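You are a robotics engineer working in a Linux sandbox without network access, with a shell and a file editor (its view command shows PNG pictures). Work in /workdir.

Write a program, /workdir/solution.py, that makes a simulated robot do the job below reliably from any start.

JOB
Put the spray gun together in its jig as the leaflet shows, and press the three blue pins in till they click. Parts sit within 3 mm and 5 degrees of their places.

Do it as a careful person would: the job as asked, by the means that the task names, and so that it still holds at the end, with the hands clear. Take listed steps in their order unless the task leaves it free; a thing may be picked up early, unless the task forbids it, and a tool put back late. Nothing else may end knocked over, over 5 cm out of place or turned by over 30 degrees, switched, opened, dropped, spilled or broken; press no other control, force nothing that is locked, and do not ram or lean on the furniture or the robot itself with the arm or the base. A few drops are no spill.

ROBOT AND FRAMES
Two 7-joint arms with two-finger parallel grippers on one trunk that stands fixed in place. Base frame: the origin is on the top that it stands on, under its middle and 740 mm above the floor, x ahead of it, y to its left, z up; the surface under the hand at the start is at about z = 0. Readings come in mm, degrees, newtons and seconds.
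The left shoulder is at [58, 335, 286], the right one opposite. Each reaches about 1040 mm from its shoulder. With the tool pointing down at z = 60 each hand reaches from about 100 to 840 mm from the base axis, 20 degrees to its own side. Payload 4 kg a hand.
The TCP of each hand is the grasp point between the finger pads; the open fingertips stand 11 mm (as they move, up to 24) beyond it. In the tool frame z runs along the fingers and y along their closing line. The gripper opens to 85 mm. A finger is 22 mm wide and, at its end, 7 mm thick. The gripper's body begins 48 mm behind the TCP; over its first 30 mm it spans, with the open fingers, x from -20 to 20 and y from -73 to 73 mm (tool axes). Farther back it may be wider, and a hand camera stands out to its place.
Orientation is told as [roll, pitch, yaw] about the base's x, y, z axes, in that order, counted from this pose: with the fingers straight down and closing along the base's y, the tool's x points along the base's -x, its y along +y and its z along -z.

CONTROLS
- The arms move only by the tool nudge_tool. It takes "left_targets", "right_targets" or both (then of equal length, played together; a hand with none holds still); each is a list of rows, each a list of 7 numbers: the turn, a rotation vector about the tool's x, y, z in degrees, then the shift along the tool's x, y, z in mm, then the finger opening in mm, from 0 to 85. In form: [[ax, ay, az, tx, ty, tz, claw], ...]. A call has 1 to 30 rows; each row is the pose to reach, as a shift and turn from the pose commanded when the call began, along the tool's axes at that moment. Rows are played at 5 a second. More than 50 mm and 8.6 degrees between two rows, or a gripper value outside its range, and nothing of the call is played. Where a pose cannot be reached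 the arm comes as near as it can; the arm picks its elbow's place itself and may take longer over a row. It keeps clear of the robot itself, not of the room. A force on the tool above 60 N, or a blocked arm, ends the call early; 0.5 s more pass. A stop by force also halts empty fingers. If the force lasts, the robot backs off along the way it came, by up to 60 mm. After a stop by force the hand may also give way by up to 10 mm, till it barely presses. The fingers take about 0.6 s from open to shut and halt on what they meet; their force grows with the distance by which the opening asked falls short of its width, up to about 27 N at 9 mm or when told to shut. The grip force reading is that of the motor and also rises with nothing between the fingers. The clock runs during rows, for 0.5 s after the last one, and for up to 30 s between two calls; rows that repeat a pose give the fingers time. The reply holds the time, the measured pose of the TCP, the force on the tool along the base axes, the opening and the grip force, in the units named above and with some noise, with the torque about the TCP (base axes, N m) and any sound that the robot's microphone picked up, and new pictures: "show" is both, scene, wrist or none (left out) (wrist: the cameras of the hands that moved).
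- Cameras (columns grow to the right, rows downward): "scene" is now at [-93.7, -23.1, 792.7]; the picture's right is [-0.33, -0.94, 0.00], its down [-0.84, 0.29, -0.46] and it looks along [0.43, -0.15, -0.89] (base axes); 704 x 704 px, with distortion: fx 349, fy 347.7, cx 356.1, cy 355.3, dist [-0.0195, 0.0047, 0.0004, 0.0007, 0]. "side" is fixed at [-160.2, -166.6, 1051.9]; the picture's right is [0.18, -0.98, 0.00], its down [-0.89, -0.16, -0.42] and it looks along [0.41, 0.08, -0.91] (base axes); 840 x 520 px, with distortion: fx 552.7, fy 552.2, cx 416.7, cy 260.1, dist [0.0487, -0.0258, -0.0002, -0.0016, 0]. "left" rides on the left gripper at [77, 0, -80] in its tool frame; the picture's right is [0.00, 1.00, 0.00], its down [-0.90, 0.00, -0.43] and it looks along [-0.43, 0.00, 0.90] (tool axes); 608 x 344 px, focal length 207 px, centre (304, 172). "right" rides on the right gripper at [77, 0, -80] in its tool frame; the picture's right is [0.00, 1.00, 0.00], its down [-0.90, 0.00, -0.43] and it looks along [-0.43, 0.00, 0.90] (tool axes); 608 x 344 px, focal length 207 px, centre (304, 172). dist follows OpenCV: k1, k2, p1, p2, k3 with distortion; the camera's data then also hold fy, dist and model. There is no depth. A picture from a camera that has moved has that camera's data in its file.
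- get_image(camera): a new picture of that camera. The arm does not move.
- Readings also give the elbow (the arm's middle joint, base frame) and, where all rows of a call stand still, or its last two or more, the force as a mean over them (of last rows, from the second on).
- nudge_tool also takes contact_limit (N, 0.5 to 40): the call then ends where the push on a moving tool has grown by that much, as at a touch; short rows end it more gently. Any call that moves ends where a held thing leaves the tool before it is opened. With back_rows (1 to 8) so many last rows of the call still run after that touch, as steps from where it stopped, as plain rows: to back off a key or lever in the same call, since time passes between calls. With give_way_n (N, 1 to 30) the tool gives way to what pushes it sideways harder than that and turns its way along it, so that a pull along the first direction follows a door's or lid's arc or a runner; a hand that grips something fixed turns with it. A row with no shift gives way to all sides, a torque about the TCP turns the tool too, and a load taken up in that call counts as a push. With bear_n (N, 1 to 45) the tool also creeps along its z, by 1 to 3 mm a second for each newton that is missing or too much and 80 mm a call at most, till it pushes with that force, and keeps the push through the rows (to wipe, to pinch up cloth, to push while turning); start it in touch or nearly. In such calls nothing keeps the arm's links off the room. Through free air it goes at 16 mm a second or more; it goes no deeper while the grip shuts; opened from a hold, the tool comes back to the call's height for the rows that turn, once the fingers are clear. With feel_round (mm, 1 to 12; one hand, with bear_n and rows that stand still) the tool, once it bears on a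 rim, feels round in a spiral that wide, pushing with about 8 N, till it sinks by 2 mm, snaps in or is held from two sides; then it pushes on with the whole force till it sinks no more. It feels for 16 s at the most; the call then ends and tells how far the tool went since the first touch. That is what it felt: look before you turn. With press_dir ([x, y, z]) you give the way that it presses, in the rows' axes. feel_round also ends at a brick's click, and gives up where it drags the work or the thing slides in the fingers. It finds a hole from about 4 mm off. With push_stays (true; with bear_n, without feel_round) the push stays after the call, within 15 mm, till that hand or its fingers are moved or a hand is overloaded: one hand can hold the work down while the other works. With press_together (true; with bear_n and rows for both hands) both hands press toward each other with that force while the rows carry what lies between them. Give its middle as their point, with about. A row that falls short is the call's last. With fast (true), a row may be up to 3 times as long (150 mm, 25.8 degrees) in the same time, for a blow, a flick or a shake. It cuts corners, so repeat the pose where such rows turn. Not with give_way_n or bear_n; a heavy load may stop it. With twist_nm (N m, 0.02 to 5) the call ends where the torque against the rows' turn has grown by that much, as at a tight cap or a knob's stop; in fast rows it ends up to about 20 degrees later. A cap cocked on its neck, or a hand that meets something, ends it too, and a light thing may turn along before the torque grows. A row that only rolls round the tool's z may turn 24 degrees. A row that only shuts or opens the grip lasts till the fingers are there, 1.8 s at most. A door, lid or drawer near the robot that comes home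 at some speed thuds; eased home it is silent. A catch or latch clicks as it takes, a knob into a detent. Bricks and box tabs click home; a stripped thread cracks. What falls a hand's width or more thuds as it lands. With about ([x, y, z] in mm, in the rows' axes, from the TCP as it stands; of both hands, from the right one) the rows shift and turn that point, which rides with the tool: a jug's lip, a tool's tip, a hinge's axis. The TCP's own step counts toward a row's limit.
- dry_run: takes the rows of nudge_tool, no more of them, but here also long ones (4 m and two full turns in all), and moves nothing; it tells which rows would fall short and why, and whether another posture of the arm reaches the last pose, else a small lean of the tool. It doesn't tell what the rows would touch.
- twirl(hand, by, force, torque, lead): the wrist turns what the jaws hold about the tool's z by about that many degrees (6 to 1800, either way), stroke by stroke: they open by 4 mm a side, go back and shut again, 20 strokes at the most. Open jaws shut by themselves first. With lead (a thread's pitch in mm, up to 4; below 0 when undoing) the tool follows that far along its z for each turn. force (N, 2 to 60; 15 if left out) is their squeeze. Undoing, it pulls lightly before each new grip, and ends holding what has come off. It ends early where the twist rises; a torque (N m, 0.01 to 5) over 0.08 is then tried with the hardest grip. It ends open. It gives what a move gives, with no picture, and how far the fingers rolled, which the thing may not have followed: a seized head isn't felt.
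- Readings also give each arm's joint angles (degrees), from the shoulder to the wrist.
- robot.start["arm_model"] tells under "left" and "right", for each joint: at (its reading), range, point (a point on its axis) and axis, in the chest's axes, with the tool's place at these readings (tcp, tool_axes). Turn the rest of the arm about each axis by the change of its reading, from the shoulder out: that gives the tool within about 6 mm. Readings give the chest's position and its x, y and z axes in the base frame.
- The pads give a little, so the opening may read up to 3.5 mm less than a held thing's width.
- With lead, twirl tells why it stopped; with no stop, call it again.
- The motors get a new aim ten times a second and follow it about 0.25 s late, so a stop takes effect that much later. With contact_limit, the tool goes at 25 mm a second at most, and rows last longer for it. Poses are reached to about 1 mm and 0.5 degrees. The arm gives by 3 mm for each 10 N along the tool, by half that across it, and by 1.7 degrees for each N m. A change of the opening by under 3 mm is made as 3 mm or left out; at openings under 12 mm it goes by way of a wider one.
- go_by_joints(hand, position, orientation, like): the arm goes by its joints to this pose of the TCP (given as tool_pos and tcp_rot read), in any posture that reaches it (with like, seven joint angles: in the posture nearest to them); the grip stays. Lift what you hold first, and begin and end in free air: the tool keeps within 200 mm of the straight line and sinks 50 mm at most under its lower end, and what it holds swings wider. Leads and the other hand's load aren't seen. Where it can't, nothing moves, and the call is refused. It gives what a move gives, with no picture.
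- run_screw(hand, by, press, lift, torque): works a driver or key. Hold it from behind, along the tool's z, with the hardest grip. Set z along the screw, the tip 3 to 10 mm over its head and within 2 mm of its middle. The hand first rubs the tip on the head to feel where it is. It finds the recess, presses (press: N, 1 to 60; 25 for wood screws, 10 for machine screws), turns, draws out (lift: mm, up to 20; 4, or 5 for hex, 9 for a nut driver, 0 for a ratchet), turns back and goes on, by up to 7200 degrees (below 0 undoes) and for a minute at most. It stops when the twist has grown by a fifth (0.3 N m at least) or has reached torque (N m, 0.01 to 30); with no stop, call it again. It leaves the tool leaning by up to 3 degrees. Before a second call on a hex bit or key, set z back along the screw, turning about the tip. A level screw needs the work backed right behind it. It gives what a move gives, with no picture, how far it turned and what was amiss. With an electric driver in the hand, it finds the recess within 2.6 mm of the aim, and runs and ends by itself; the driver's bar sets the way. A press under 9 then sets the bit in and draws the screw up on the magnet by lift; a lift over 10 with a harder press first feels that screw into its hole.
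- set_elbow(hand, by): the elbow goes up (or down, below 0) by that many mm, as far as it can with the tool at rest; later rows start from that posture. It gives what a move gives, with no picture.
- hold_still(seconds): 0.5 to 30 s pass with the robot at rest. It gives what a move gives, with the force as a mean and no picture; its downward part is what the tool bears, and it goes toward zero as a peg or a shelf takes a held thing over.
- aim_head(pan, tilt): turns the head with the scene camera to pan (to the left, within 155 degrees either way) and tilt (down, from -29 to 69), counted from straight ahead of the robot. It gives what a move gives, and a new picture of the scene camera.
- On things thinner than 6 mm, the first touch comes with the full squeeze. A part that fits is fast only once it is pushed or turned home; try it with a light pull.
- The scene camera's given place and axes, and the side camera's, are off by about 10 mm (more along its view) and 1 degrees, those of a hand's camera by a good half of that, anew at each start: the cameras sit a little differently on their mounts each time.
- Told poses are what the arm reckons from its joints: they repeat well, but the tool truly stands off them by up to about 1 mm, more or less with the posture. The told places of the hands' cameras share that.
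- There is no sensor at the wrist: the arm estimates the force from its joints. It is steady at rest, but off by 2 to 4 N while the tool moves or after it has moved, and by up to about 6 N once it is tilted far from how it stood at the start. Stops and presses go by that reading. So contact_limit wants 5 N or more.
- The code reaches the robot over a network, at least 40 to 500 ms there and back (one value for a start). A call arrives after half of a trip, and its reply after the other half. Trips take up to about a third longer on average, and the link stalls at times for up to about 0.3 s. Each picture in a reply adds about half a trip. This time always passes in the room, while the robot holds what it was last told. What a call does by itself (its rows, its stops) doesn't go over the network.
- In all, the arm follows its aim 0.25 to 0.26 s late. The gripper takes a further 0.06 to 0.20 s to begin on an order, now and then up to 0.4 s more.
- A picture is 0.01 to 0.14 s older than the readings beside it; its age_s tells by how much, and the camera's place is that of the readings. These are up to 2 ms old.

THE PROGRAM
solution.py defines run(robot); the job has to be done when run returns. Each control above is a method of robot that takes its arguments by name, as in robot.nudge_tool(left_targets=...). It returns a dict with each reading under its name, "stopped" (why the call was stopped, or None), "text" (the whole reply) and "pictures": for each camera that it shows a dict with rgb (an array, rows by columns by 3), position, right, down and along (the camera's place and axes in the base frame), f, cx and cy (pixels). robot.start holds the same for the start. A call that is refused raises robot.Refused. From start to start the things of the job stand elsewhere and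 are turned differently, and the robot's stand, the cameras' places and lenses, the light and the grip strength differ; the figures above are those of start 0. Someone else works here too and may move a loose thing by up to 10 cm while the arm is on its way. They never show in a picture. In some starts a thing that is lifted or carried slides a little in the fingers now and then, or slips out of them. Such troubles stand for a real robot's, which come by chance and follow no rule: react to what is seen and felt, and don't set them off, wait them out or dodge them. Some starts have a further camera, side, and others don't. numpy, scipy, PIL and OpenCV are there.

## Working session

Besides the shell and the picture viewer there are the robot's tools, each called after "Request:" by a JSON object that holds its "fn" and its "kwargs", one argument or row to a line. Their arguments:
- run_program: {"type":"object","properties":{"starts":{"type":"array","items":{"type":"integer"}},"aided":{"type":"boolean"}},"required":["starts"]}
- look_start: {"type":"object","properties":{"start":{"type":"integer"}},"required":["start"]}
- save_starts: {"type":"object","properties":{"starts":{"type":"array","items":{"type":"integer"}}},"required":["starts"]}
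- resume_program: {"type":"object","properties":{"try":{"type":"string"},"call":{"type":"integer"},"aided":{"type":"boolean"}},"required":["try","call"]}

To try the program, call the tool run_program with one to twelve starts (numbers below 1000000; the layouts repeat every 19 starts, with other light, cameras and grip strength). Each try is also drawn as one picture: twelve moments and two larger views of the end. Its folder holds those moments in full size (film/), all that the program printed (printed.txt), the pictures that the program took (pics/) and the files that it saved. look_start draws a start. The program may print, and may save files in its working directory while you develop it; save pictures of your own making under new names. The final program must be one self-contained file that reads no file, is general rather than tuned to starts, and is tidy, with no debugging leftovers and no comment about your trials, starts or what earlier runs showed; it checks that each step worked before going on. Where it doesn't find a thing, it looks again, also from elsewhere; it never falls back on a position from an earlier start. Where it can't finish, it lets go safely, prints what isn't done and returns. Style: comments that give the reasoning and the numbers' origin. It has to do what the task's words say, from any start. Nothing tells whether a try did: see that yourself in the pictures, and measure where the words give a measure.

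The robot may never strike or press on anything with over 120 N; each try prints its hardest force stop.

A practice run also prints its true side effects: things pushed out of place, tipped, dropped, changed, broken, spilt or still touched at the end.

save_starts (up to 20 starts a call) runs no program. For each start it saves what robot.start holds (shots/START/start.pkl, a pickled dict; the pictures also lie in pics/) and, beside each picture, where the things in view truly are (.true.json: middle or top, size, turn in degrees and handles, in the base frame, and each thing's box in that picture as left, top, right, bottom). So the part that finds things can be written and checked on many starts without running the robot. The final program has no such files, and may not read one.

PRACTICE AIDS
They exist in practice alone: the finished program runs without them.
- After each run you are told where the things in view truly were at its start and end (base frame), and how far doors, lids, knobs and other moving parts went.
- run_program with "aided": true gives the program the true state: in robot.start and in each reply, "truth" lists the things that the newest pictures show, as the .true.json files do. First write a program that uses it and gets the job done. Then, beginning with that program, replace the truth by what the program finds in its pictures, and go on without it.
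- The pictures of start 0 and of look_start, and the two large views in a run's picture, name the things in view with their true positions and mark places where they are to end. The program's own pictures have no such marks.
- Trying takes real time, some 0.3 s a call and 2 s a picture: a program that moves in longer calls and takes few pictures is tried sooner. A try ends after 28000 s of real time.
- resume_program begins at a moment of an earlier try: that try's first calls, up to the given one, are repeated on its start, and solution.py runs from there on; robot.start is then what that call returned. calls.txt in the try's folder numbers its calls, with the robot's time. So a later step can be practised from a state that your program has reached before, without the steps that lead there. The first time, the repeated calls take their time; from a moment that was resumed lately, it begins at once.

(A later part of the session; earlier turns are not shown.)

Request:
{"fn": "run_program", "kwargs": {
  "starts": [109,113,114,115,116],
  "aided": true
}}

```text
start 109: the program ran to its end; ended at 740 s after 257 calls; force stops 0; side effects: none; picture: runs/041_start109/film.png
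truly, at the start (base frame, mm): safety catch middle [396.0, 206.0, 10.0], turned -64.0 degrees; trigger middle [166.0, -6.0, 10.0], turned -68.0 degrees; gun valve middle [327.0, 45.0, 10.0], turned -90.0 degrees; gun cover middle [276.0, -560.0, 7.0], turned 9.0 degrees; trigger spring middle [337.0, 131.0, 25.0], turned -91.0 degrees; push pin middle [72.0, 143.0, 6.0], turned -137.0 degrees; push pin middle [81.0, 93.0, 6.0], turned -180.0 degrees; push pin middle [561.0, 31.0, 6.0], turned -162.0 degrees; pump manifold middle [390.0, 330.0, 28.0], turned -90.0 degrees; leaflet middle [563.0, -228.0, 133.0], turned -86.0 degrees; plunger seal middle [290.0, 277.0, 5.0], turned -90.0 degrees; plunger seal middle [290.0, 341.0, 5.0], turned -90.0 degrees; gun shell middle [314.0, -199.0, 20.0], turned -90.0 degrees; parts block middle [315.0, 131.0, 11.0], turned -91.0 degrees; plunger seal middle [290.0, 405.0, 5.0], turned -90.0 degrees; leaflet middle [579.0, 570.0, 133.0], turned -90.0 degrees
truly, at the end (base frame, mm): safety catch middle [247.0, -225.0, 19.0], turned -90.0 degrees; trigger middle [303.0, -199.0, 20.0], turned -89.0 degrees; gun valve middle [299.0, -177.0, 20.0], turned -90.0 degrees; gun cover middle [314.0, -198.0, 27.0], turned -90.0 degrees; trigger spring middle [370.0, -179.0, 20.0], turned -86.0 degrees; push pin middle [72.0, 143.0, 6.0], turned -137.0 degrees; push pin middle [81.0, 93.0, 6.0], turned -180.0 degrees; push pin middle [561.0, 31.0, 6.0], turned -162.0 degrees; ceramic plunger middle [290.0, 735.0, 20.0], turned -90.0 degrees; ceramic plunger middle [290.0, 793.0, 20.0], turned -90.0 degrees; ceramic plunger middle [290.0, 851.0, 20.0], turned -90.0 degrees; brass ring middle [220.0, 405.0, 5.0], turned -90.0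 degrees; plunger seal middle [290.0, 405.0, 5.0], turned -90.0 degrees
#85 the valve slipped out of the fingers. | #102 ACROSS -26 70 5 | #102 put across. | #111 the valve slipped out of the fingers. | #129 ACROSS -18 80 -8 | #129 put across. | #140 stopped (left hand): the held thing left the tool. | #153 ACROSS -19 55 -4 | #153 put across. | #164 stopped (left hand): the held thing left the tool. | #201 the cover slipped out of the fingers. | #257 The spray gun is put together. [740s 352MB]

start 113: the program ran to its end; ended at 739 s after 245 calls; force stops 0; side effects: sg shell was pushed out of place; picture: runs/041_start113/film.png
truly, at the start (base frame, mm): safety catch middle [244.0, 172.0, 10.0], turned 172.0 degrees; trigger middle [131.0, -26.0, 10.0], turned -98.0 degrees; gun valve middle [277.0, -5.0, 10.0], turned -90.0 degrees; gun cover middle [393.0, -581.0, 7.0], turned -145.0 degrees; trigger spring middle [297.0, 72.0, 25.0], turned -87.0 degrees; push pin middle [106.0, 30.0, 6.0], turned -37.0 degrees; push pin middle [120.0, -245.0, 6.0], turned -86.0 degrees; push pin middle [31.0, -190.0, 6.0], turned 125.0 degrees; leaflet middle [507.0, -200.0, 133.0], turned -88.0 degrees; gun shell middle [264.0, -249.0, 20.0], turned -90.0 degrees; parts block middle [275.0, 71.0, 11.0], turned -87.0 degrees; pump manifold middle [340.0, 280.0, 28.0], turned -90.0 degrees
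truly, at the end (base frame, mm): safety catch middle [95.0, -117.0, 13.0], turned -62.0 degrees; trigger middle [131.0, -66.0, 14.0], turned -60.0 degrees; gun valve middle [115.0, -49.0, 14.0], turned -60.0 degrees; gun cover middle [393.0, -581.0, 7.0], turned -145.0 degrees; trigger spring middle [178.0, -16.0, 14.0], turned -60.0 degrees; push pin middle [106.0, 30.0, 6.0], turned -37.0 degrees; push pin middle [120.0, -245.0, 6.0], turned -86.0 degrees; push pin middle [31.0, -190.0, 6.0], turned 125.0 degrees; ceramic plunger middle [240.0, 685.0, 20.0], turned -90.0 degrees; ceramic plunger middle [240.0, 743.0, 20.0], turned -90.0 degrees; brass ring middle [170.0, 355.0, 5.0], turned -90.0 degrees; plunger seal middle [240.0, 355.0, 5.0], turned -90.0 degrees; leaflet middle [529.0, 520.0, 133.0], turned -90.0 degrees
#85 ACROSS 18 78 4 | #85 put across. | #98 ACROSS 14 45 0 | #98 put across. | #111 ACROSS -26 70 5 | #111 put across. | #115 no hand can take the valve as it lies. | #163 the safety catch has shifted. | #216 no hand can take the safety catch as it lies. | #219 no hand can take the safety catch as it lies. | #222 no hand can take the safety catch as it lies. | #225 no hand can take the safety catch as it lies. | #228 no hand can take the safety catch as it lies. | #231 no hand can take the safety catch as it lies. | #234 no hand can take the safety catch as it lies. | #237 no hand can take the safety catch as it lies. | #240 no hand can take the safety catch as it lies. | #243 no hand can take the safety catch as it lies. | #245 Not done: safety catch, cover. [739s 360MB]

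start 114: the program ran to its end; ended at 801 s after 271 calls; force stops 0; side effects: none; picture: runs/041_start114/film.png
truly, at the start (base frame, mm): safety catch middle [162.0, -141.0, 10.0], turned 101.0 degrees; trigger middle [322.0, 221.0, 10.0], turned 88.0 degrees; gun valve middle [471.0, 55.0, 10.0], turned -91.0 degrees; gun cover middle [264.0, -448.0, 7.0], turned 7.0 degrees; trigger spring middle [507.0, 132.0, 25.0], turned -95.0 degrees; push pin middle [326.0, 29.0, 6.0], turned -3.0 degrees; push pin middle [101.0, 185.0, 6.0], turned 50.0 degrees; push pin middle [112.0, 47.0, 6.0], turned -118.0 degrees; parts block middle [485.0, 134.0, 11.0], turned -95.0 degrees; leaflet middle [609.0, -291.0, 133.0], turned -85.0 degrees; gun shell middle [364.0, -199.0, 20.0], turned -90.0 degrees; pump manifold middle [440.0, 330.0, 28.0], turned -90.0 degrees; plunger seal middle [340.0, 277.0, 5.0], turned -90.0 degrees; brass ring middle [270.0, 277.0, 5.0], turned -90.0 degrees; plunger seal middle [340.0, 341.0, 5.0], turned -90.0 degrees; brass ring middle [270.0, 341.0, 5.0], turned -90.0 degrees
truly, at the end (base frame, mm): safety catch middle [297.0, -225.0, 19.0], turned -87.0 degrees; trigger middle [354.0, -198.0, 20.0], turned -90.0 degrees; gun valve middle [349.0, -177.0, 20.0], turned -90.0 degrees; gun cover middle [364.0, -198.0, 27.0], turned -90.0 degrees; trigger spring middle [419.0, -177.0, 20.0], turned -90.0 degrees; push pin middle [326.0, 29.0, 6.0], turned -3.0 degrees; push pin middle [101.0, 185.0, 6.0], turned 50.0 degrees; push pin middle [112.0, 47.0, 6.0], turned -118.0 degrees; ceramic plunger middle [340.0, 735.0, 20.0], turned -90.0 degrees; ceramic plunger middle [340.0, 793.0, 20.0], turned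 -90.0 degrees; brass ring middle [270.0, 405.0, 5.0], turned -90.0 degrees; plunger seal middle [340.0, 405.0, 5.0], turned -90.0 degrees
#49 the trigger slipped out of the fingers. | #92 stopped (right hand): the held thing left the tool. | #98 the valve isn't where it was. | #108 the valve slipped out of the fingers. | #114 the valve isn't where it was. | #121 the valve isn't where it was. | #145 ACROSS 18 78 4 | #145 put across. | #154 the valve slipped out of the fingers. | #168 the fingers don't get down to the valve. | #181 the valve slipped out of the fingers. | #208 ACROSS 14 45 0 | #208 put across. | #219 stopped (right hand): the held thing left the tool. | #250 the cover slipped out of the fingers. | #271 The spray gun is put together. [801s 301MB]

start 115: the program ran to its end; ended at 1005 s after 340 calls; force stops 0; side effects: none; picture: runs/041_start115/film.png
truly, at the start (base frame, mm): safety catch middle [218.0, 65.0, 10.0], turned -68.0 degrees; trigger middle [349.0, 30.0, 10.0], turned -89.0 degrees; gun valve middle [377.0, 45.0, 10.0], turned -90.0 degrees; gun cover middle [243.0, -554.0, 7.0], turned 96.0 degrees; trigger spring middle [407.0, 121.0, 25.0], turned -92.0 degrees; push pin middle [430.0, 193.0, 6.0], turned -41.0 degrees; push pin middle [233.0, -106.0, 6.0], turned 68.0 degrees; push pin middle [173.0, 174.0, 6.0], turned -48.0 degrees; leaflet middle [603.0, -239.0, 133.0], turned -87.0 degrees; gun shell middle [364.0, -199.0, 20.0], turned -90.0 degrees; parts block middle [385.0, 122.0, 11.0], turned -92.0 degrees; pump manifold middle [440.0, 330.0, 28.0], turned -90.0 degrees; plunger seal middle [340.0, 277.0, 5.0], turned -90.0 degrees; plunger seal middle [340.0, 341.0, 5.0], turned -90.0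 degrees; brass ring middle [270.0, 277.0, 5.0], turned -90.0 degrees; brass ring middle [270.0, 341.0, 5.0], turned -90.0 degrees
truly, at the end (base frame, mm): safety catch middle [298.0, -226.0, 19.0], turned -90.0 degrees; trigger middle [354.0, -200.0, 20.0], turned -88.0 degrees; gun valve middle [349.0, -177.0, 20.0], turned -91.0 degrees; gun cover middle [364.0, -198.0, 27.0], turned -90.0 degrees; trigger spring middle [419.0, -179.0, 20.0], turned -91.0 degrees; push pin middle [430.0, 193.0, 6.0], turned -41.0 degrees; push pin middle [233.0, -106.0, 6.0], turned 68.0 degrees; push pin middle [173.0, 174.0, 6.0], turned -48.0 degrees; brass ring middle [270.0, 405.0, 5.0], turned -90.0 degrees; plunger seal middle [340.0, 405.0, 5.0], turned -90.0 degrees
#72 ACROSS -22 74 -2.6 | #72 put across. | #85 ACROSS 18 78 4 | #85 put across. | #94 the valve slipped out of the fingers. | #105 the fingers don't get down to the valve. | #128 the fingers didn't close on the valve. | #139 the fingers don't get down to the valve. | #151 the valve slipped out of the fingers. | #162 the fingers don't get down to the valve. | #207 ACROSS 14 45 0 | #207 put across. | #234 the valve has shifted. | #275 the valve has shifted. | #340 The spray gun is put together. [1005s 357MB]

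start 116: the program ran to its end; ended at 571 s after 217 calls; force stops 0; side effects: none; picture: runs/041_start116/film.png
truly, at the start (base frame, mm): safety catch middle [184.0, 5.0, 10.0], turned -108.0 degrees; trigger middle [502.0, -62.0, 10.0], turned 2.0 degrees; gun valve middle [377.0, 95.0, 10.0], turned -90.0 degrees; gun cover middle [315.0, -458.0, 7.0], turned 113.0 degrees; trigger spring middle [373.0, 127.0, 25.0], turned -109.0 degrees; push pin middle [93.0, 79.0, 6.0], turned 55.0 degrees; push pin middle [191.0, 238.0, 6.0], turned 106.0 degrees; push pin middle [168.0, -136.0, 6.0], turned 172.0 degrees; leaflet middle [629.0, -150.0, 133.0], turned -90.0 degrees; pump manifold middle [440.0, 380.0, 28.0], turned -90.0 degrees; gun shell middle [364.0, -149.0, 20.0], turned -90.0 degrees; plunger seal middle [340.0, 327.0, 5.0], turned -90.0 degrees; parts block middle [352.0, 134.0, 11.0], turned -109.0 degrees; plunger seal middle [340.0, 391.0, 5.0], turned -90.0 degrees; brass ring middle [270.0, 327.0, 5.0], turned -90.0 degrees; plunger seal middle [340.0, 455.0, 5.0], turned -90.0 degrees
truly, at the end (base frame, mm): safety catch middle [295.0, -172.0, 20.0], turned -75.0 degrees; trigger middle [354.0, -147.0, 20.0], turned -91.0 degrees; gun valve middle [352.0, -67.0, 24.0], turned -86.0 degrees; gun cover middle [315.0, -458.0, 7.0], turned 113.0 degrees; trigger spring middle [419.0, -130.0, 20.0], turned -90.0 degrees; push pin middle [93.0, 79.0, 6.0], turned 55.0 degrees; push pin middle [191.0, 238.0, 6.0], turned 106.0 degrees; push pin middle [168.0, -136.0, 6.0], turned 172.0 degrees; ceramic plunger middle [340.0, 785.0, 20.0], turned -90.0 degrees; brass ring middle [270.0, 455.0, 5.0], turned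 -90.0 degrees; ceramic plunger middle [340.0, 843.0, 20.0], turned -90.0 degrees; plunger seal middle [340.0, 455.0, 5.0], turned -90.0 degrees; brass ring middle [270.0, 391.0, 5.0], turned -90.0 degrees; ceramic plunger middle [340.0, 901.0, 20.0], turned -90.0 degrees
#83 ACROSS 18 78 4 | #83 put across. | #92 the valve slipped out of the fingers. | #117 the valve slipped out of the fingers. | #128 the valve slipped out of the fingers. | #142 the valve slipped out of the fingers. | #164 the valve slipped out of the fingers. | #180 ACROSS 14 45 0 | #180 put across. | #193 ACROSS -26 70 5 | #193 put across. | #199 the valve isn't where it was. | #203 no hand can take the valve as it lies. | #207 no hand can take the valve as it lies. | #211 no hand can take the valve as it lies. | #215 no hand can take the valve as it lies. | #217 Not done: valve, cover. [570s 314MB]
```

```bash
cd /workdir && ls && ls runs | tail -20 && wc -l src/*.py && cat dev/across.py
```

```text
__pycache__
dev
pics
runs
shots
solution.py
src
start0
tmp
039_start101
039_start102
039_start103
039_start104
039_start105
039_start106
039_start108
039_start109
039_start110
039_start111
039_start112
039_start97
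040_start102
040_start104
040_start109
041_start109
041_start113
041_start114
041_start115
041_start116
    98 src/a_head.py
   264 src/b_vision.py
   113 src/c_parts.py
   144 src/d_body.py
   130 src/e_room.py
   285 src/f_arm.py
   234 src/g_grips.py
   247 src/h_station.py
   305 src/i_find.py
   614 src/j_job.py
  2434 total

_SPOTS = [(-22, 74, -2.6), (-19, 55, -4), (14, 45, 0), (-24, 40, 3), (-18, 80, -8), (18, 78, 4), (-20, 25, -6), (-26, 70, 5)]
_insert = Job.insert
def _across(self, part, place):
    if part is not VALVE_PART or not _LEFT: return _insert(self, part, place)
    x, y, yaw = _LEFT.pop(); target = self.station.jig @ flat(x, y, yaw, 36)
    self.bring(target, 12); self.lower(part, target, 3); self.last[part] = target; self.let_go()
    print('ACROSS', x, y, yaw); self.attempt = None
    e = Mishap('put across'); e.weight = 0; raise e
Job.insert = _across
_LEFT = []
_run2 = run
def run(robot):
    k = int(abs(robot.start['right_tool_pos'][0] * 10 + robot.start['left_tool_pos'][1] * 10)) % 8
    _LEFT.extend(_SPOTS[(k + 3 * i) % 8] for i in range(3))
    del PARTS[5:]
    _run2(robot)
```

```bash
cd /workdir && cat runs/041_start113/log.txt | cut -c1-260 | head -220
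```

```text
===== safety catch at call 0
    fit v2 SHELL [ 4.1 -3.5  1.2] 0.94/141
  #3 13s l go (265.3,493.5,334.8|253,-13,-8) q[36,9,81,101,-1,91,-28]  
  #4 16s l go (172.2,640.4,339.8|-20,0,-0) q[7,17,99,99,-17,84,-65]  
  #6 20s r go (294.1,-262.1,154.9|-0,-0,25) q[-28,36,-56,115,19,69,141]  
    fit v7 SHELL [ 5.4 -4.4  1.8] 0.92/304
  #8 24s r go (324.5,-170.5,95.0|120,0,25) q[6,72,-91,124,71,106,171]  
  #10 29s r go (248.5,-214.6,87.1|-41,-0,33) q[-33,43,-48,129,7,42,121]  
  #11 31s r go (353.8,-279.8,85.5|270,-0,25) q[-44,34,-38,131,-10,26,109]  
  #13 36s r go (327.5,-251.9,88.9|240,0,2) q[14,19,0,136,-4,23,50]  
  #14 38s r go (301.2,-223.8,91.5|210,-0,-20) q[37,30,16,120,-7,51,13]  
    fit v7 SHELL+PLATE [-1.2  2.  -2.7  0.2 -0.3 -0.1  2.6  1.4 -0.2 -0.1 -0.4 -0.1] 0.96/307 0.99/241 0.88/431 0.89/309 0.77/404 0.88/318 0.67/392 0.80/321
    options (236.5,190.8,0.0|[  0.   0. 177.]) 120 lD1:10.0 rF3:16.7 rF8:16.7 rF4:18.3 rub 100.6
  #17 51s r go (185.1,-598.7,315.3|201,0,-2) q[26,17,110,108,-14,78,109]  
  #18 53s r go (172.6,-640.3,339.7|200,-0,0) q[7,14,96,99,-14,82,111]  
  #20 61s l go (226.8,210.4,247.4|195,-7,0) q[132,28,122,126,-17,73,-15]  
  #21 67s l go (281.5,-218.4,155.0|60,0,25) q[66,39,16,86,-43,53,91]  
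  #23 78s l go (230.0,-157.8,94.7|180,-0,25) q[95,41,16,97,22,42,-99]  
  #25 92s l go (318.7,-175.6,90.8|-30,0,10) q[53,54,-15,64,7,72,144]  
  #27 108s l go (260.5,-255.7,100.9|240,-0,10) q[79,58,13,51,-4,78,-131]  
    fit v22 SHELL+PLATE [ 2.3 -0.   3.4  0.1  0.4  0.3  0.2  0.8  0.   0.1 -0.  -0.1] 0.96/340 1.00/260 0.97/395 0.98/318 0.82/463 0.95/321 0.84/423 0.99/314
  #30 114s l go (248.3,11.0,82.2|260,0,20) q[80,38,17,104,1,55,-145]  
  #31 116s l go (243.1,144.7,73.0|270,-0,25) q[73,34,19,122,4,46,-149]  
    fit v32 CATCH [-0.4 -0.   0.   0.  -0.   0.9] 0.98/63
    fit v32 CATCH [ 1.   2.4  0.  -0.  -0.  -0.3] 0.32/77
    fit v32 CATCH [ 1.5 -1.8 -0.   0.   0.   2.7] 0.27/70
    fit v32 CATCH [ 1.4 -0.5  0.  -0.   0.   4.7] 0.33/76
    fit v32 CATCH [-1.6 -1.   0.  -0.  -0.   2.4] 0.24/72
    fit v32 CATCH [ 0.6 -2.6 -0.   0.  -0.  -6. ] 0.30/66
    fit v32 CATCH [ 0.2  0.8  0.  -0.  -0.  -5.7] 0.34/68
    fit v32 CATCH [-1.1 -0.7  0.   0.   0.   2.5] 0.26/69
    fit v32 CATCH [ 0.5  0.3 -0.  -0.   0.   5.3] 0.27/67
    fit v32 CATCH [ 0.  -0.1 -0.   0.   0.   0.9] 0.35/57
    fit v32 CATCH [-2.2  1.7  0.  -0.   0.   0. ] 0.27/63
    fit v32 CATCH [ 3.9  3.5  0.   0.  -0.  -2. ] 0.25/81
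    fit v32 CATCH [-0.7  0.6  0.  -0.  -0.   4.5] 0.65/62
    fit v32 CATCH [ 4.  -0.1 -0.   0.   0.   8.1] 0.36/81
    fit v32 CATCH [ 2.  -1.3  0.  -0.   0.   3.4] 0.26/72
    options (239.2,184.5,0.0|[ -0.   -0.  173.4]) 0 lD1:4.7 lF10:18.5 lF4:18.5 rF3:19.7 rub 0.0
  #33 121s l go (240.8,157.6,80.9|-87,-0,10) q[69,24,24,134,-6,32,-135]  
    fit v34 CATCH [ 0.1 -0.1 -0.   0.  -0.  -0. ] 0.92/64
  #35 126s l nu (240.5,159.8,35.7|-87,-0,10) gap 19.1 F[0, -1, -1]  
  #36 128s l nu (240.6,159.7,35.8|-87,-0,10) gap 8.9 F[0, -1, 0]  
  #37 130s l nu (240.8,159.2,84.0|-87,-0,10) gap 8.9 F[0, -1, 0] off[ 0.5 -0.9 -0.2]  
      TRUTH safety catch [244, 172, 58, 173, 1]
  #38 140s l go (219.8,-144.2,83.5|87,3,-3) q[77,43,12,88,-12,54,32] off[-0.7  0.1  0.5]  
      TRUTH safety catch [213, -149, 55, -13, 13]
  #39 143s l go (213.2,-245.1,83.3|29,3,7) q[70,52,-2,68,-7,63,83] off[0.2 0.9 0.9]  
      TRUTH safety catch [200, -244, 56, -72, 4]
  #40 145s l go (211.0,-278.6,83.1|10,0,10) q[67,56,-11,59,-1,66,97] off[ 0.2 -0.   0.8]  
      TRUTH safety catch [198, -276, 56, -90, 0]
    fit v41 CATCH [-0.4 -0.   0.2  0.  -0.4 -0. ] 0.93/56
    fit v41 PLATE [ 0.3  0.3 -0.  -0.9] 1.00/207
    fit v41 PLATE+SHELL [-0.  -0.   0.   0.  -0.3 -0.5 -0.   0.8] 1.00/207 0.94/183
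  #42 150s l nu (210.6,-278.8,46.2|10,-0,10) gap 8.9 F[0, -1, 4] off[ 0.2  0.1 -0.3]  
      TRUTH safety catch [198, -276, 20, -91, 1]
    lower safety catch short 1.1
  #43 152s l nu (210.7,-278.2,44.4|10,0,10) gap 14.5 F[-1, 1, 0] off[ 0.7 -1.5 -1.1]  
  #44 155s l nu (213.6,-278.2,90.0|10,-0,10) gap 84.8 F[0, -2, 1]  
    fit v45 PLATE [ 0.4 -0.3  0.  -0.3] 1.00/195
    fit v45 PLATE+SHELL [ 0.  -0.   0.   0.   0.2 -0.2 -0.   0.9] 1.00/195 0.91/365
    fit v45 CATCH [ 0.8 -0.3 -0.   0.   0.  -0.8] 0.97/65
    sits safety catch True
===== trigger at call 45
    options (186.6,-33.6,0.0|[ -0.   -0.  -97.5]) 120 lD0:1.7 lD3:3.7 lD1:4.0 lD2:4.5 rub 55.4
  #46 162s l go (164.1,-9.5,127.0|30,0,25) q[49,25,-4,122,-35,43,126]  
    fit v47 TRIGGER [ 1.6 -0.5  0.1 -0.   0.  -0.4] 0.96/138
    fit v47 TRIGGER [ 1.9 -0.7  0.6 -1.9  1.6 -0.5] 0.98/138
    fit v47 TRIGGER [-1.4 -0.5 -0.  -0.  -0.  -0.4] 0.30/164
    fit v47 TRIGGER [-4.1  0.7 -7.4 -2.6 -0.4  1. ] 0.33/154
    fit v47 TRIGGER [-2.2 -0.5  0.   0.   0.  -2.4] 0.32/166
    fit v47 TRIGGER [ 2.1 -1.  -2.5  4.2 -0.9 -1.8] 0.34/163
    fit v47 TRIGGER [ 1.4 -0.5  0.  -0.  -0.   0.1] 0.84/136
    fit v47 TRIGGER [ 0.1 -0.3  1.1  0.1 -4.7  0.2] 0.83/138
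    options (184.2,-34.7,0.1|[ -0.    0.  -97.9]) 0 lD0:1.7 lD3:3.6 lD2:4.5 rD2:5.7 rub 0.0
  #48 172s l go (154.8,-27.4,73.0|166,0,0) q[101,33,36,120,-32,36,-29]  
    fit v49 TRIGGER [-0.2  0.4 -0.   0.  -0.  -0.2] 0.83/157
    fit v47 TRIGGER+TRIGGER [0.2 0.5 1.4 3.3 0.1 0. ] 0.95/141 0.85/155
    fit v47 TRIGGER+TRIGGER [  0.2   0.4 -10.5   3.3   0.2   0. ] 0.95/140 0.85/156
    fit v47 TRIGGER+TRIGGER [ 0.1  0.5 13.2  3.2  0.1  0. ] 0.96/138 0.85/155
  #50 177s l nu (154.7,-27.0,27.8|166,0,0) gap 23.8 F[-1, -1, 0]  
  #51 179s l nu (154.6,-27.1,27.8|166,0,0) gap 12.5 F[-1, -1, 0]  
  #52 181s l nu (154.5,-26.8,75.7|166,0,0) gap 12.5 F[-1, 0, -1] off[-1.1 -0.9  0.5]  
      TRUTH trigger [131, -25, 57, -99, 0]
  #53 185s l go (276.9,-246.5,75.6|174,0,0) q[70,54,0,65,0,61,-64] off[-1.6 -0.9  0.3]  
      TRUTH trigger [253, -248, 57, -91, 0]
    fit v54 TRIGGER [-0.  -0.  -0.1 -0.  -0.4  0.6] 0.98/93
    fit v54 PLATE [ 0.2  0.3 -0.  -0.7] 0.99/308
    fit v54 PLATE+SHELL [ 0.  -0.  -0.   0.   0.3 -0.2 -0.1  1. ] 0.98/309 0.88/351
  #55 190s l nu (277.6,-246.8,38.3|174,0,0) gap 12.5 F[0, 0, 2] off[-1.2 -0.2  0.3]  
      TRUTH trigger [254, -249, 20, -91, 0]
    lower trigger short 1.3
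  #56 192s l nu (277.6,-246.1,36.7|174,0,1) gap 18.5 F[0, 0, 0] off[-1.1  0.5 -1.4]  
  #57 195s l nu (277.5,-246.9,81.8|175,-0,1) gap 85.1 F[1, 0, -1]  
    fit v58 PLATE [ 0.5  0.4  0.  -0.3] 0.99/298
    fit v58 PLATE+SHELL [ 0.  -0.  -0.   0.   0.2 -0.2 -0.1  0.9] 0.99/298 0.87/396
    fit v58 TRIGGER [-0.5  0.3  0.1  0.   0.  -0.5] 0.82/165
    sits trigger True
===== spring at call 58
    options (273.3,77.2,25.5|[  0.   0. -87.]) 120 lD0:1.6 lD1:1.6 rD0:5.7 rD1:5.7 rub 0.6
  #59 202s l go (248.4,16.2,81.7|205,-0,22) q[77,31,1,120,34,39,-130]  
  #60 204s l go (243.3,59.7,82.2|210,0,25) q[79,30,1,125,38,39,-140]  
    blob v61 coil (297.9,72.2,25.5|[  0.   0. -87.]) moved [-0.3  0.5] 0.77
    options (297.9,72.2,25.5|[  0.   0. -87.]) 0 lD0:3.1 lD1:3.1 rD0:7.2 rD1:7.2 rub 0.7
  #62 215s l go (297.3,72.5,91.9|93,-0,0) q[11,36,-52,121,43,43,-3]  
    blob v63 coil (297.7,70.9,25.5|[  0.   0. -87.]) moved [-0.2 -1.3] 0.82
  #64 220s l nu (297.5,72.1,47.5|93,-0,0) gap 18.5 F[0, -2, -1]  
  #65 222s l nu (297.6,72.1,47.5|93,-0,0) gap 10.6 F[0, -2, -1]  
  #66 224s l nu (297.4,72.7,74.2|93,-0,0) gap 10.6 F[0, -1, 0] off[-0.2  0.4  0.2]  
      TRUTH trigger spring [297, 73, 52, -87, 1]
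  #67 227s l go (232.3,-143.2,74.9|91,-0,0) q[53,45,-28,92,26,50,-2] off[-1.1  0.4 -0.1]  
      TRUTH trigger spring [232, -142, 53, -89, 2]
  #68 229s l go (320.9,-228.9,74.7|90,-0,0) q[59,55,-12,64,11,62,18] off[-0.8  0.9 -0.3]  
      TRUTH trigger spring [320, -228, 53, -90, 1]
    fit v69 PLATE [ 0.4  0.3  0.  -0.4] 1.00/176
    fit v69 PLATE+SHELL [ 0.1  0.  -0.   0.   0.2 -0.2  0.   0.9] 1.00/176 0.87/421
  #70 234s l nu (320.9,-228.8,42.8|90,-0,0) gap 10.6 F[0, 0, 2] off[-0.8  0.9 -0.2]  
      TRUTH trigger spring [320, -228, 21, -90, 1]
    lower spring short 0.4
  #71 235s l nu (320.5,-229.0,42.5|90,-0,0) gap 16.8 F[-1, -1, 2] off[-1.   0.5  0.5]  
  #72 238s l nu (321.0,-228.5,87.6|90,-0,-0) gap 85.1 F[-1, -2, 0]  
    fit v73 PLATE [ 0.3  0.4  0.1 -0.3] 1.00/189
    fit v73 PLATE+SHELL [ 0.1 -0.  -0.   0.1  0.2 -0.7  0.   1. ] 1.00/189 0.86/457
    blob v73 coil (321.0,-228.4,19.8|[  0.    0.  -89.9]) moved [0.7 0.6] 0.84
    sits spring True
===== valve at call 73
    options (360.8,-62.4,9.5|[ -0.  -0. -90.]) 120 lD0:2.7 lF1:15.9 lF6:15.9 lF2:17.5 rub 101.6
  #74 248s l go (294.5,26.9,156.0|60,0,25) q[32,22,0,118,-36,45,114]  
    fit v75 BRASS [ 2.3  1.1  0.   0.  -0.   0.2] 0.89/72
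    fit v75 BRASS [ 2.1  1.   0.3  0.3 -0.1  0.3] 0.90/73
    fit v75 BRASS [ 3.6 -2.6  0.   0.  -0.   0.3] 0.88/75
    fit v75 BRASS [ 3.4 -2.7  0.2  0.3 -0.1  0.3] 0.88/76
    options (361.4,-66.1,9.5|[  0.    0.  -89.8]) 0 lD0:2.7 lF1:15.7 lF6:15.7 lF2:17.6 rub 0.0
  #76 258s l go (316.3,-70.9,75.2|190,0,0) q[84,44,42,100,-37,51,-35]  
    fit v77 BRASS [-0.8  0.9  0.2  0.  -0.   0.1] 0.89/130
    fit v75 BRASS+BRASS [-0.6  0.4  0.4 -0.1 -0.3  0.1] 0.88/72 0.90/130
    fit v75 BRASS+BRASS [ -0.5   0.3 -11.7  -0.1  -0.4   0.1] 0.82/66 0.89/110
    fit v75 BRASS+BRASS [-0.8  0.6 12.4 -0.1 -0.3  0.1] 0.85/82 0.84/140
  #78 264s l nu (316.3,-70.4,30.3|190,0,0) gap 19.5 F[0, 0, 1]  
  #79 266s l nu (316.3,-70.7,30.6|190,0,0) gap 11.6 F[0, -1, 0]  
  #80 268s l nu (316.1,-70.7,78.7|190,-0,0) gap 11.6 F[-1, -1, -3] off[-1.  -0.4  0. ]  
      TRUTH gun valve [276, -5, 58, -90, 0]
  #81 271s l go (302.5,-233.8,78.3|193,-0,0) q[72,53,12,66,-11,62,-73] off[-0.2 -0.4  0.4]  
      TRUTH gun valve [260, -170, 57, -87, 0]
  #82 272s l go (299.6,-274.8,77.1|194,0,0) q[69,58,0,54,0,68,-82] off[-1.3 -0.4  0.1]  
      TRUTH gun valve [255, -212, 56, -86, 0]
  #83 276s l nu (299.2,-275.0,56.2|194,0,0) gap 11.6 F[-1, -1, -2] off[ 0.1 -0.3  0.1]  
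      TRUTH gun valve [256, -212, 35, -86, 0]
    lower valve short -0.4
  #84 277s l nu (299.3,-275.2,56.6|194,0,0) gap 18.2 F[1, 0, 1] off[-2.1 -0.1 12.5]  
      TRUTH gun valve [254, -213, 23, -85, 6]
  #85 280s l nu (298.9,-274.4,101.0|194,-0,0) gap 85.1 F[0, 0, -1]  
ACROSS 18 78 4
Setback: put across.
===== valve at call 85
  #86 284s l go (219.9,-210.3,165.8|150,0,25) q[85,33,0,95,31,41,-76]  
    fit v87 PLATE [ 1.   0.5 -0.1 -0. ] 0.96/243
    fit v87 PLATE+SHELL [-0.  -0.  -0.   0.1  0.  -0.5 -0.   0.7] 0.96/243 0.88/257
    fit v87 BRASS [ 0.9  2.9 -1.6  2.6 -3.   2.6] 0.23/75
    sits valve False
    options (343.3,-266.7,35.8|[  0.    0.  -85.9]) 120 lD0:4.1 lF1:17.1 lF6:17.1 lF22:19.0 rub 1.6
  #88 286s l go (226.9,-195.5,181.7|150,0,25) q[83,30,0,97,31,42,-74]  
    fit v89 BRASS [0. 0. 0. 0. 0. 0.] 0.00/63
    fit v89 BRASS [-1.8  0.2 -1.2  0.9  1.  -4.4] 0.02/65
    fit v89 BRASS [0. 0. 0. 0. 0. 0.] 0.00/65
    fit v89 BRASS [0. 0. 0. 0. 0. 0.] 0.00/65
    fit v89 BRASS [-2.7  0.4 -0.   0.   0.  -6.4] 0.01/70
    fit v89 BRASS [0. 0. 0. 0. 0. 0.] 0.00/62
    fit v89 BRASS [0. 0. 0. 0. 0. 0.] 0.00/67
    fit v89 BRASS [0. 0. 0. 0. 0. 0.] 0.00/67
    fit v89 BRASS [0. 0. 0. 0. 0. 0.] 0.00/67
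    fit v89 BRASS [ 0.   0.4 -0.   0.  -0.  -1.2] 0.03/71
    fit v89 BRASS [ 0.9  2.3 -1.6  0.7 -1.3 -5.4] 0.06/70
    fit v89 BRASS [ 0.2  2.1 -0.   0.  -0.  -6.1] 0.07/68
    fit v89 BRASS [  0.4   2.9  -0.    0.   -0.  -10.4] 0.04/72
    fit v89 BRASS [-2.6  0.4 -1.7  1.3  1.5 -6.2] 0.01/67
    fit v89 BRASS [ 4.9  4.6 -0.   0.  -0.  -7.2] 0.05/78
    fit v89 BRASS [-2.5 -0.3 -0.  -0.   0.   8.5] 0.05/75
    fit v89 BRASS [-2.3 -0.3 -1.2 -1.2  0.6  7.8] 0.04/73
    fit v89 BRASS [-0.1 -0.  -0.   0.   0.  -0. ] 0.04/70
    fit v89 BRASS [0. 0. 0. 0. 0. 0.] 0.00/68
    fit v89 BRASS [ 0.  0.  0.  0.  0. -0.] 0.00/71
    fit v89 BRASS [0. 0. 0. 0. 0. 0.] 0.00/68
    fit v89 BRASS [-1.3  0.1 -0.   0.   0.  -3.2] 0.01/75
    fit v89 BRASS [-1.1  0.1 -0.6  0.5  0.5 -2.7] 0.01/77
    fit v89 BRASS [-0.  0. -0.  0.  0. -0.] 0.01/74
    fit v89 BRASS [0. 0. 0. 0. 0. 0.] 0.00/77
    fit v89 BRASS [0. 0. 0. 0. 0. 0.] 0.00/77
    fit v89 BRASS [0. 0. 0. 0. 0. 0.] 0.00/77
    fit v89 BRASS [ 0.1  0.1 -1.8 -0.4 -0.5  0. ] 0.91/67
    options (343.1,-266.3,30.1|[ -3.2  -5.5 -85.1]) 0 lD0:6.4 lF22:21.6 lF8:21.6 lF2:21.6 rub 1.2
  #90 291s l go (299.1,-275.0,94.9|195,-0,0) q[68,58,0,52,0,70,-83]  
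    fit v91 BRASS [-0.7  0.5  0.3  0.  -0.   0.1] 0.92/108
    fit v89 BRASS+BRASS [-0.4  0.1  0.4 -0.1 -0.5  0.2] 0.83/70 0.88/110
    fit v89 BRASS+BRASS [ -0.5   0.2 -11.2  -0.1  -0.2   0.1] 0.86/64 0.89/99
    fit v89 BRASS+BRASS [-0.3 -0.  12.3 -0.1 -0.6  0.2] 0.77/77 0.84/117
    fit v91 BRASS [-0.  0.  0. -0.  0.  0.] 0.91/109
  #92 296s l nu (298.8,-276.0,52.8|195,-0,0) gap 19.5 F[0, -1, 2]  
  #93 298s l nu (298.6,-275.2,52.0|195,-0,0) gap 11.6 F[-2, -1, 1]  
  #94 300s l nu (298.7,-275.0,79.3|195,0,0) gap 11.6 F[0, 0, -3] off[-0.9 -0.1  7.8]  
      TRUTH gun valve [254, -213, 50, -85, 6]
  #95 301s l go (265.7,-268.0,78.2|190,0,0) q[70,56,-1,60,1,65,-81] off[-1.4 -0.4  8. ]  
      TRUTH gun valve [226, -202, 49, -91, 6]
  #96 304s l nu (265.5,-269.5,61.9|189,0,0) gap 11.6 F[-1, -2, -2] off[-0.7  0.2  7.9] TOUCH 
      TRUTH gun valve [227, -204, 32, -91, 6]
    lower valve short 4.8
  #97 306s l nu (265.5,-269.6,61.9|189,0,0) gap 17.2 F[-1, 0, 0] off[-0.7  0.1 10.1]  
      TRUTH gun valve [227, -204, 30, -91, 8]
  #98 309s l nu (265.4,-269.8,106.4|189,0,0) gap 85.1 F[-1, -1, 0]  
ACROSS 14 45 0
Setback: put across.
===== valve at call 98
  #99 312s l go (220.3,-210.3,166.5|150,-0,25) q[84,33,0,95,31,41,-76]  
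    fit v100 PLATE [ 0.3  0.1  0.  -0.3] 0.98/241
    fit v100 PLATE+SHELL [-0.  -0.   0.   0.1 -0.4 -0.6  0.2  0.7] 0.98/241 0.89/238
    fit v100 BRASS [0. 0. 0. 0. 0. 0.] 0.00/69
    sits valve False
    options (310.6,-263.1,36.0|[ -0.  -0. -90.]) 120 lD0:3.8 lF1:16.8 lF6:16.8 lF22:18.9 rub 1.3
  #101 314s l go (197.6,-185.4,183.1|150,0,25) q[87,29,0,99,31,42,-78]  
    fit v102 BRASS [0. 0. 0. 0. 0. 0.] 0.00/62
```

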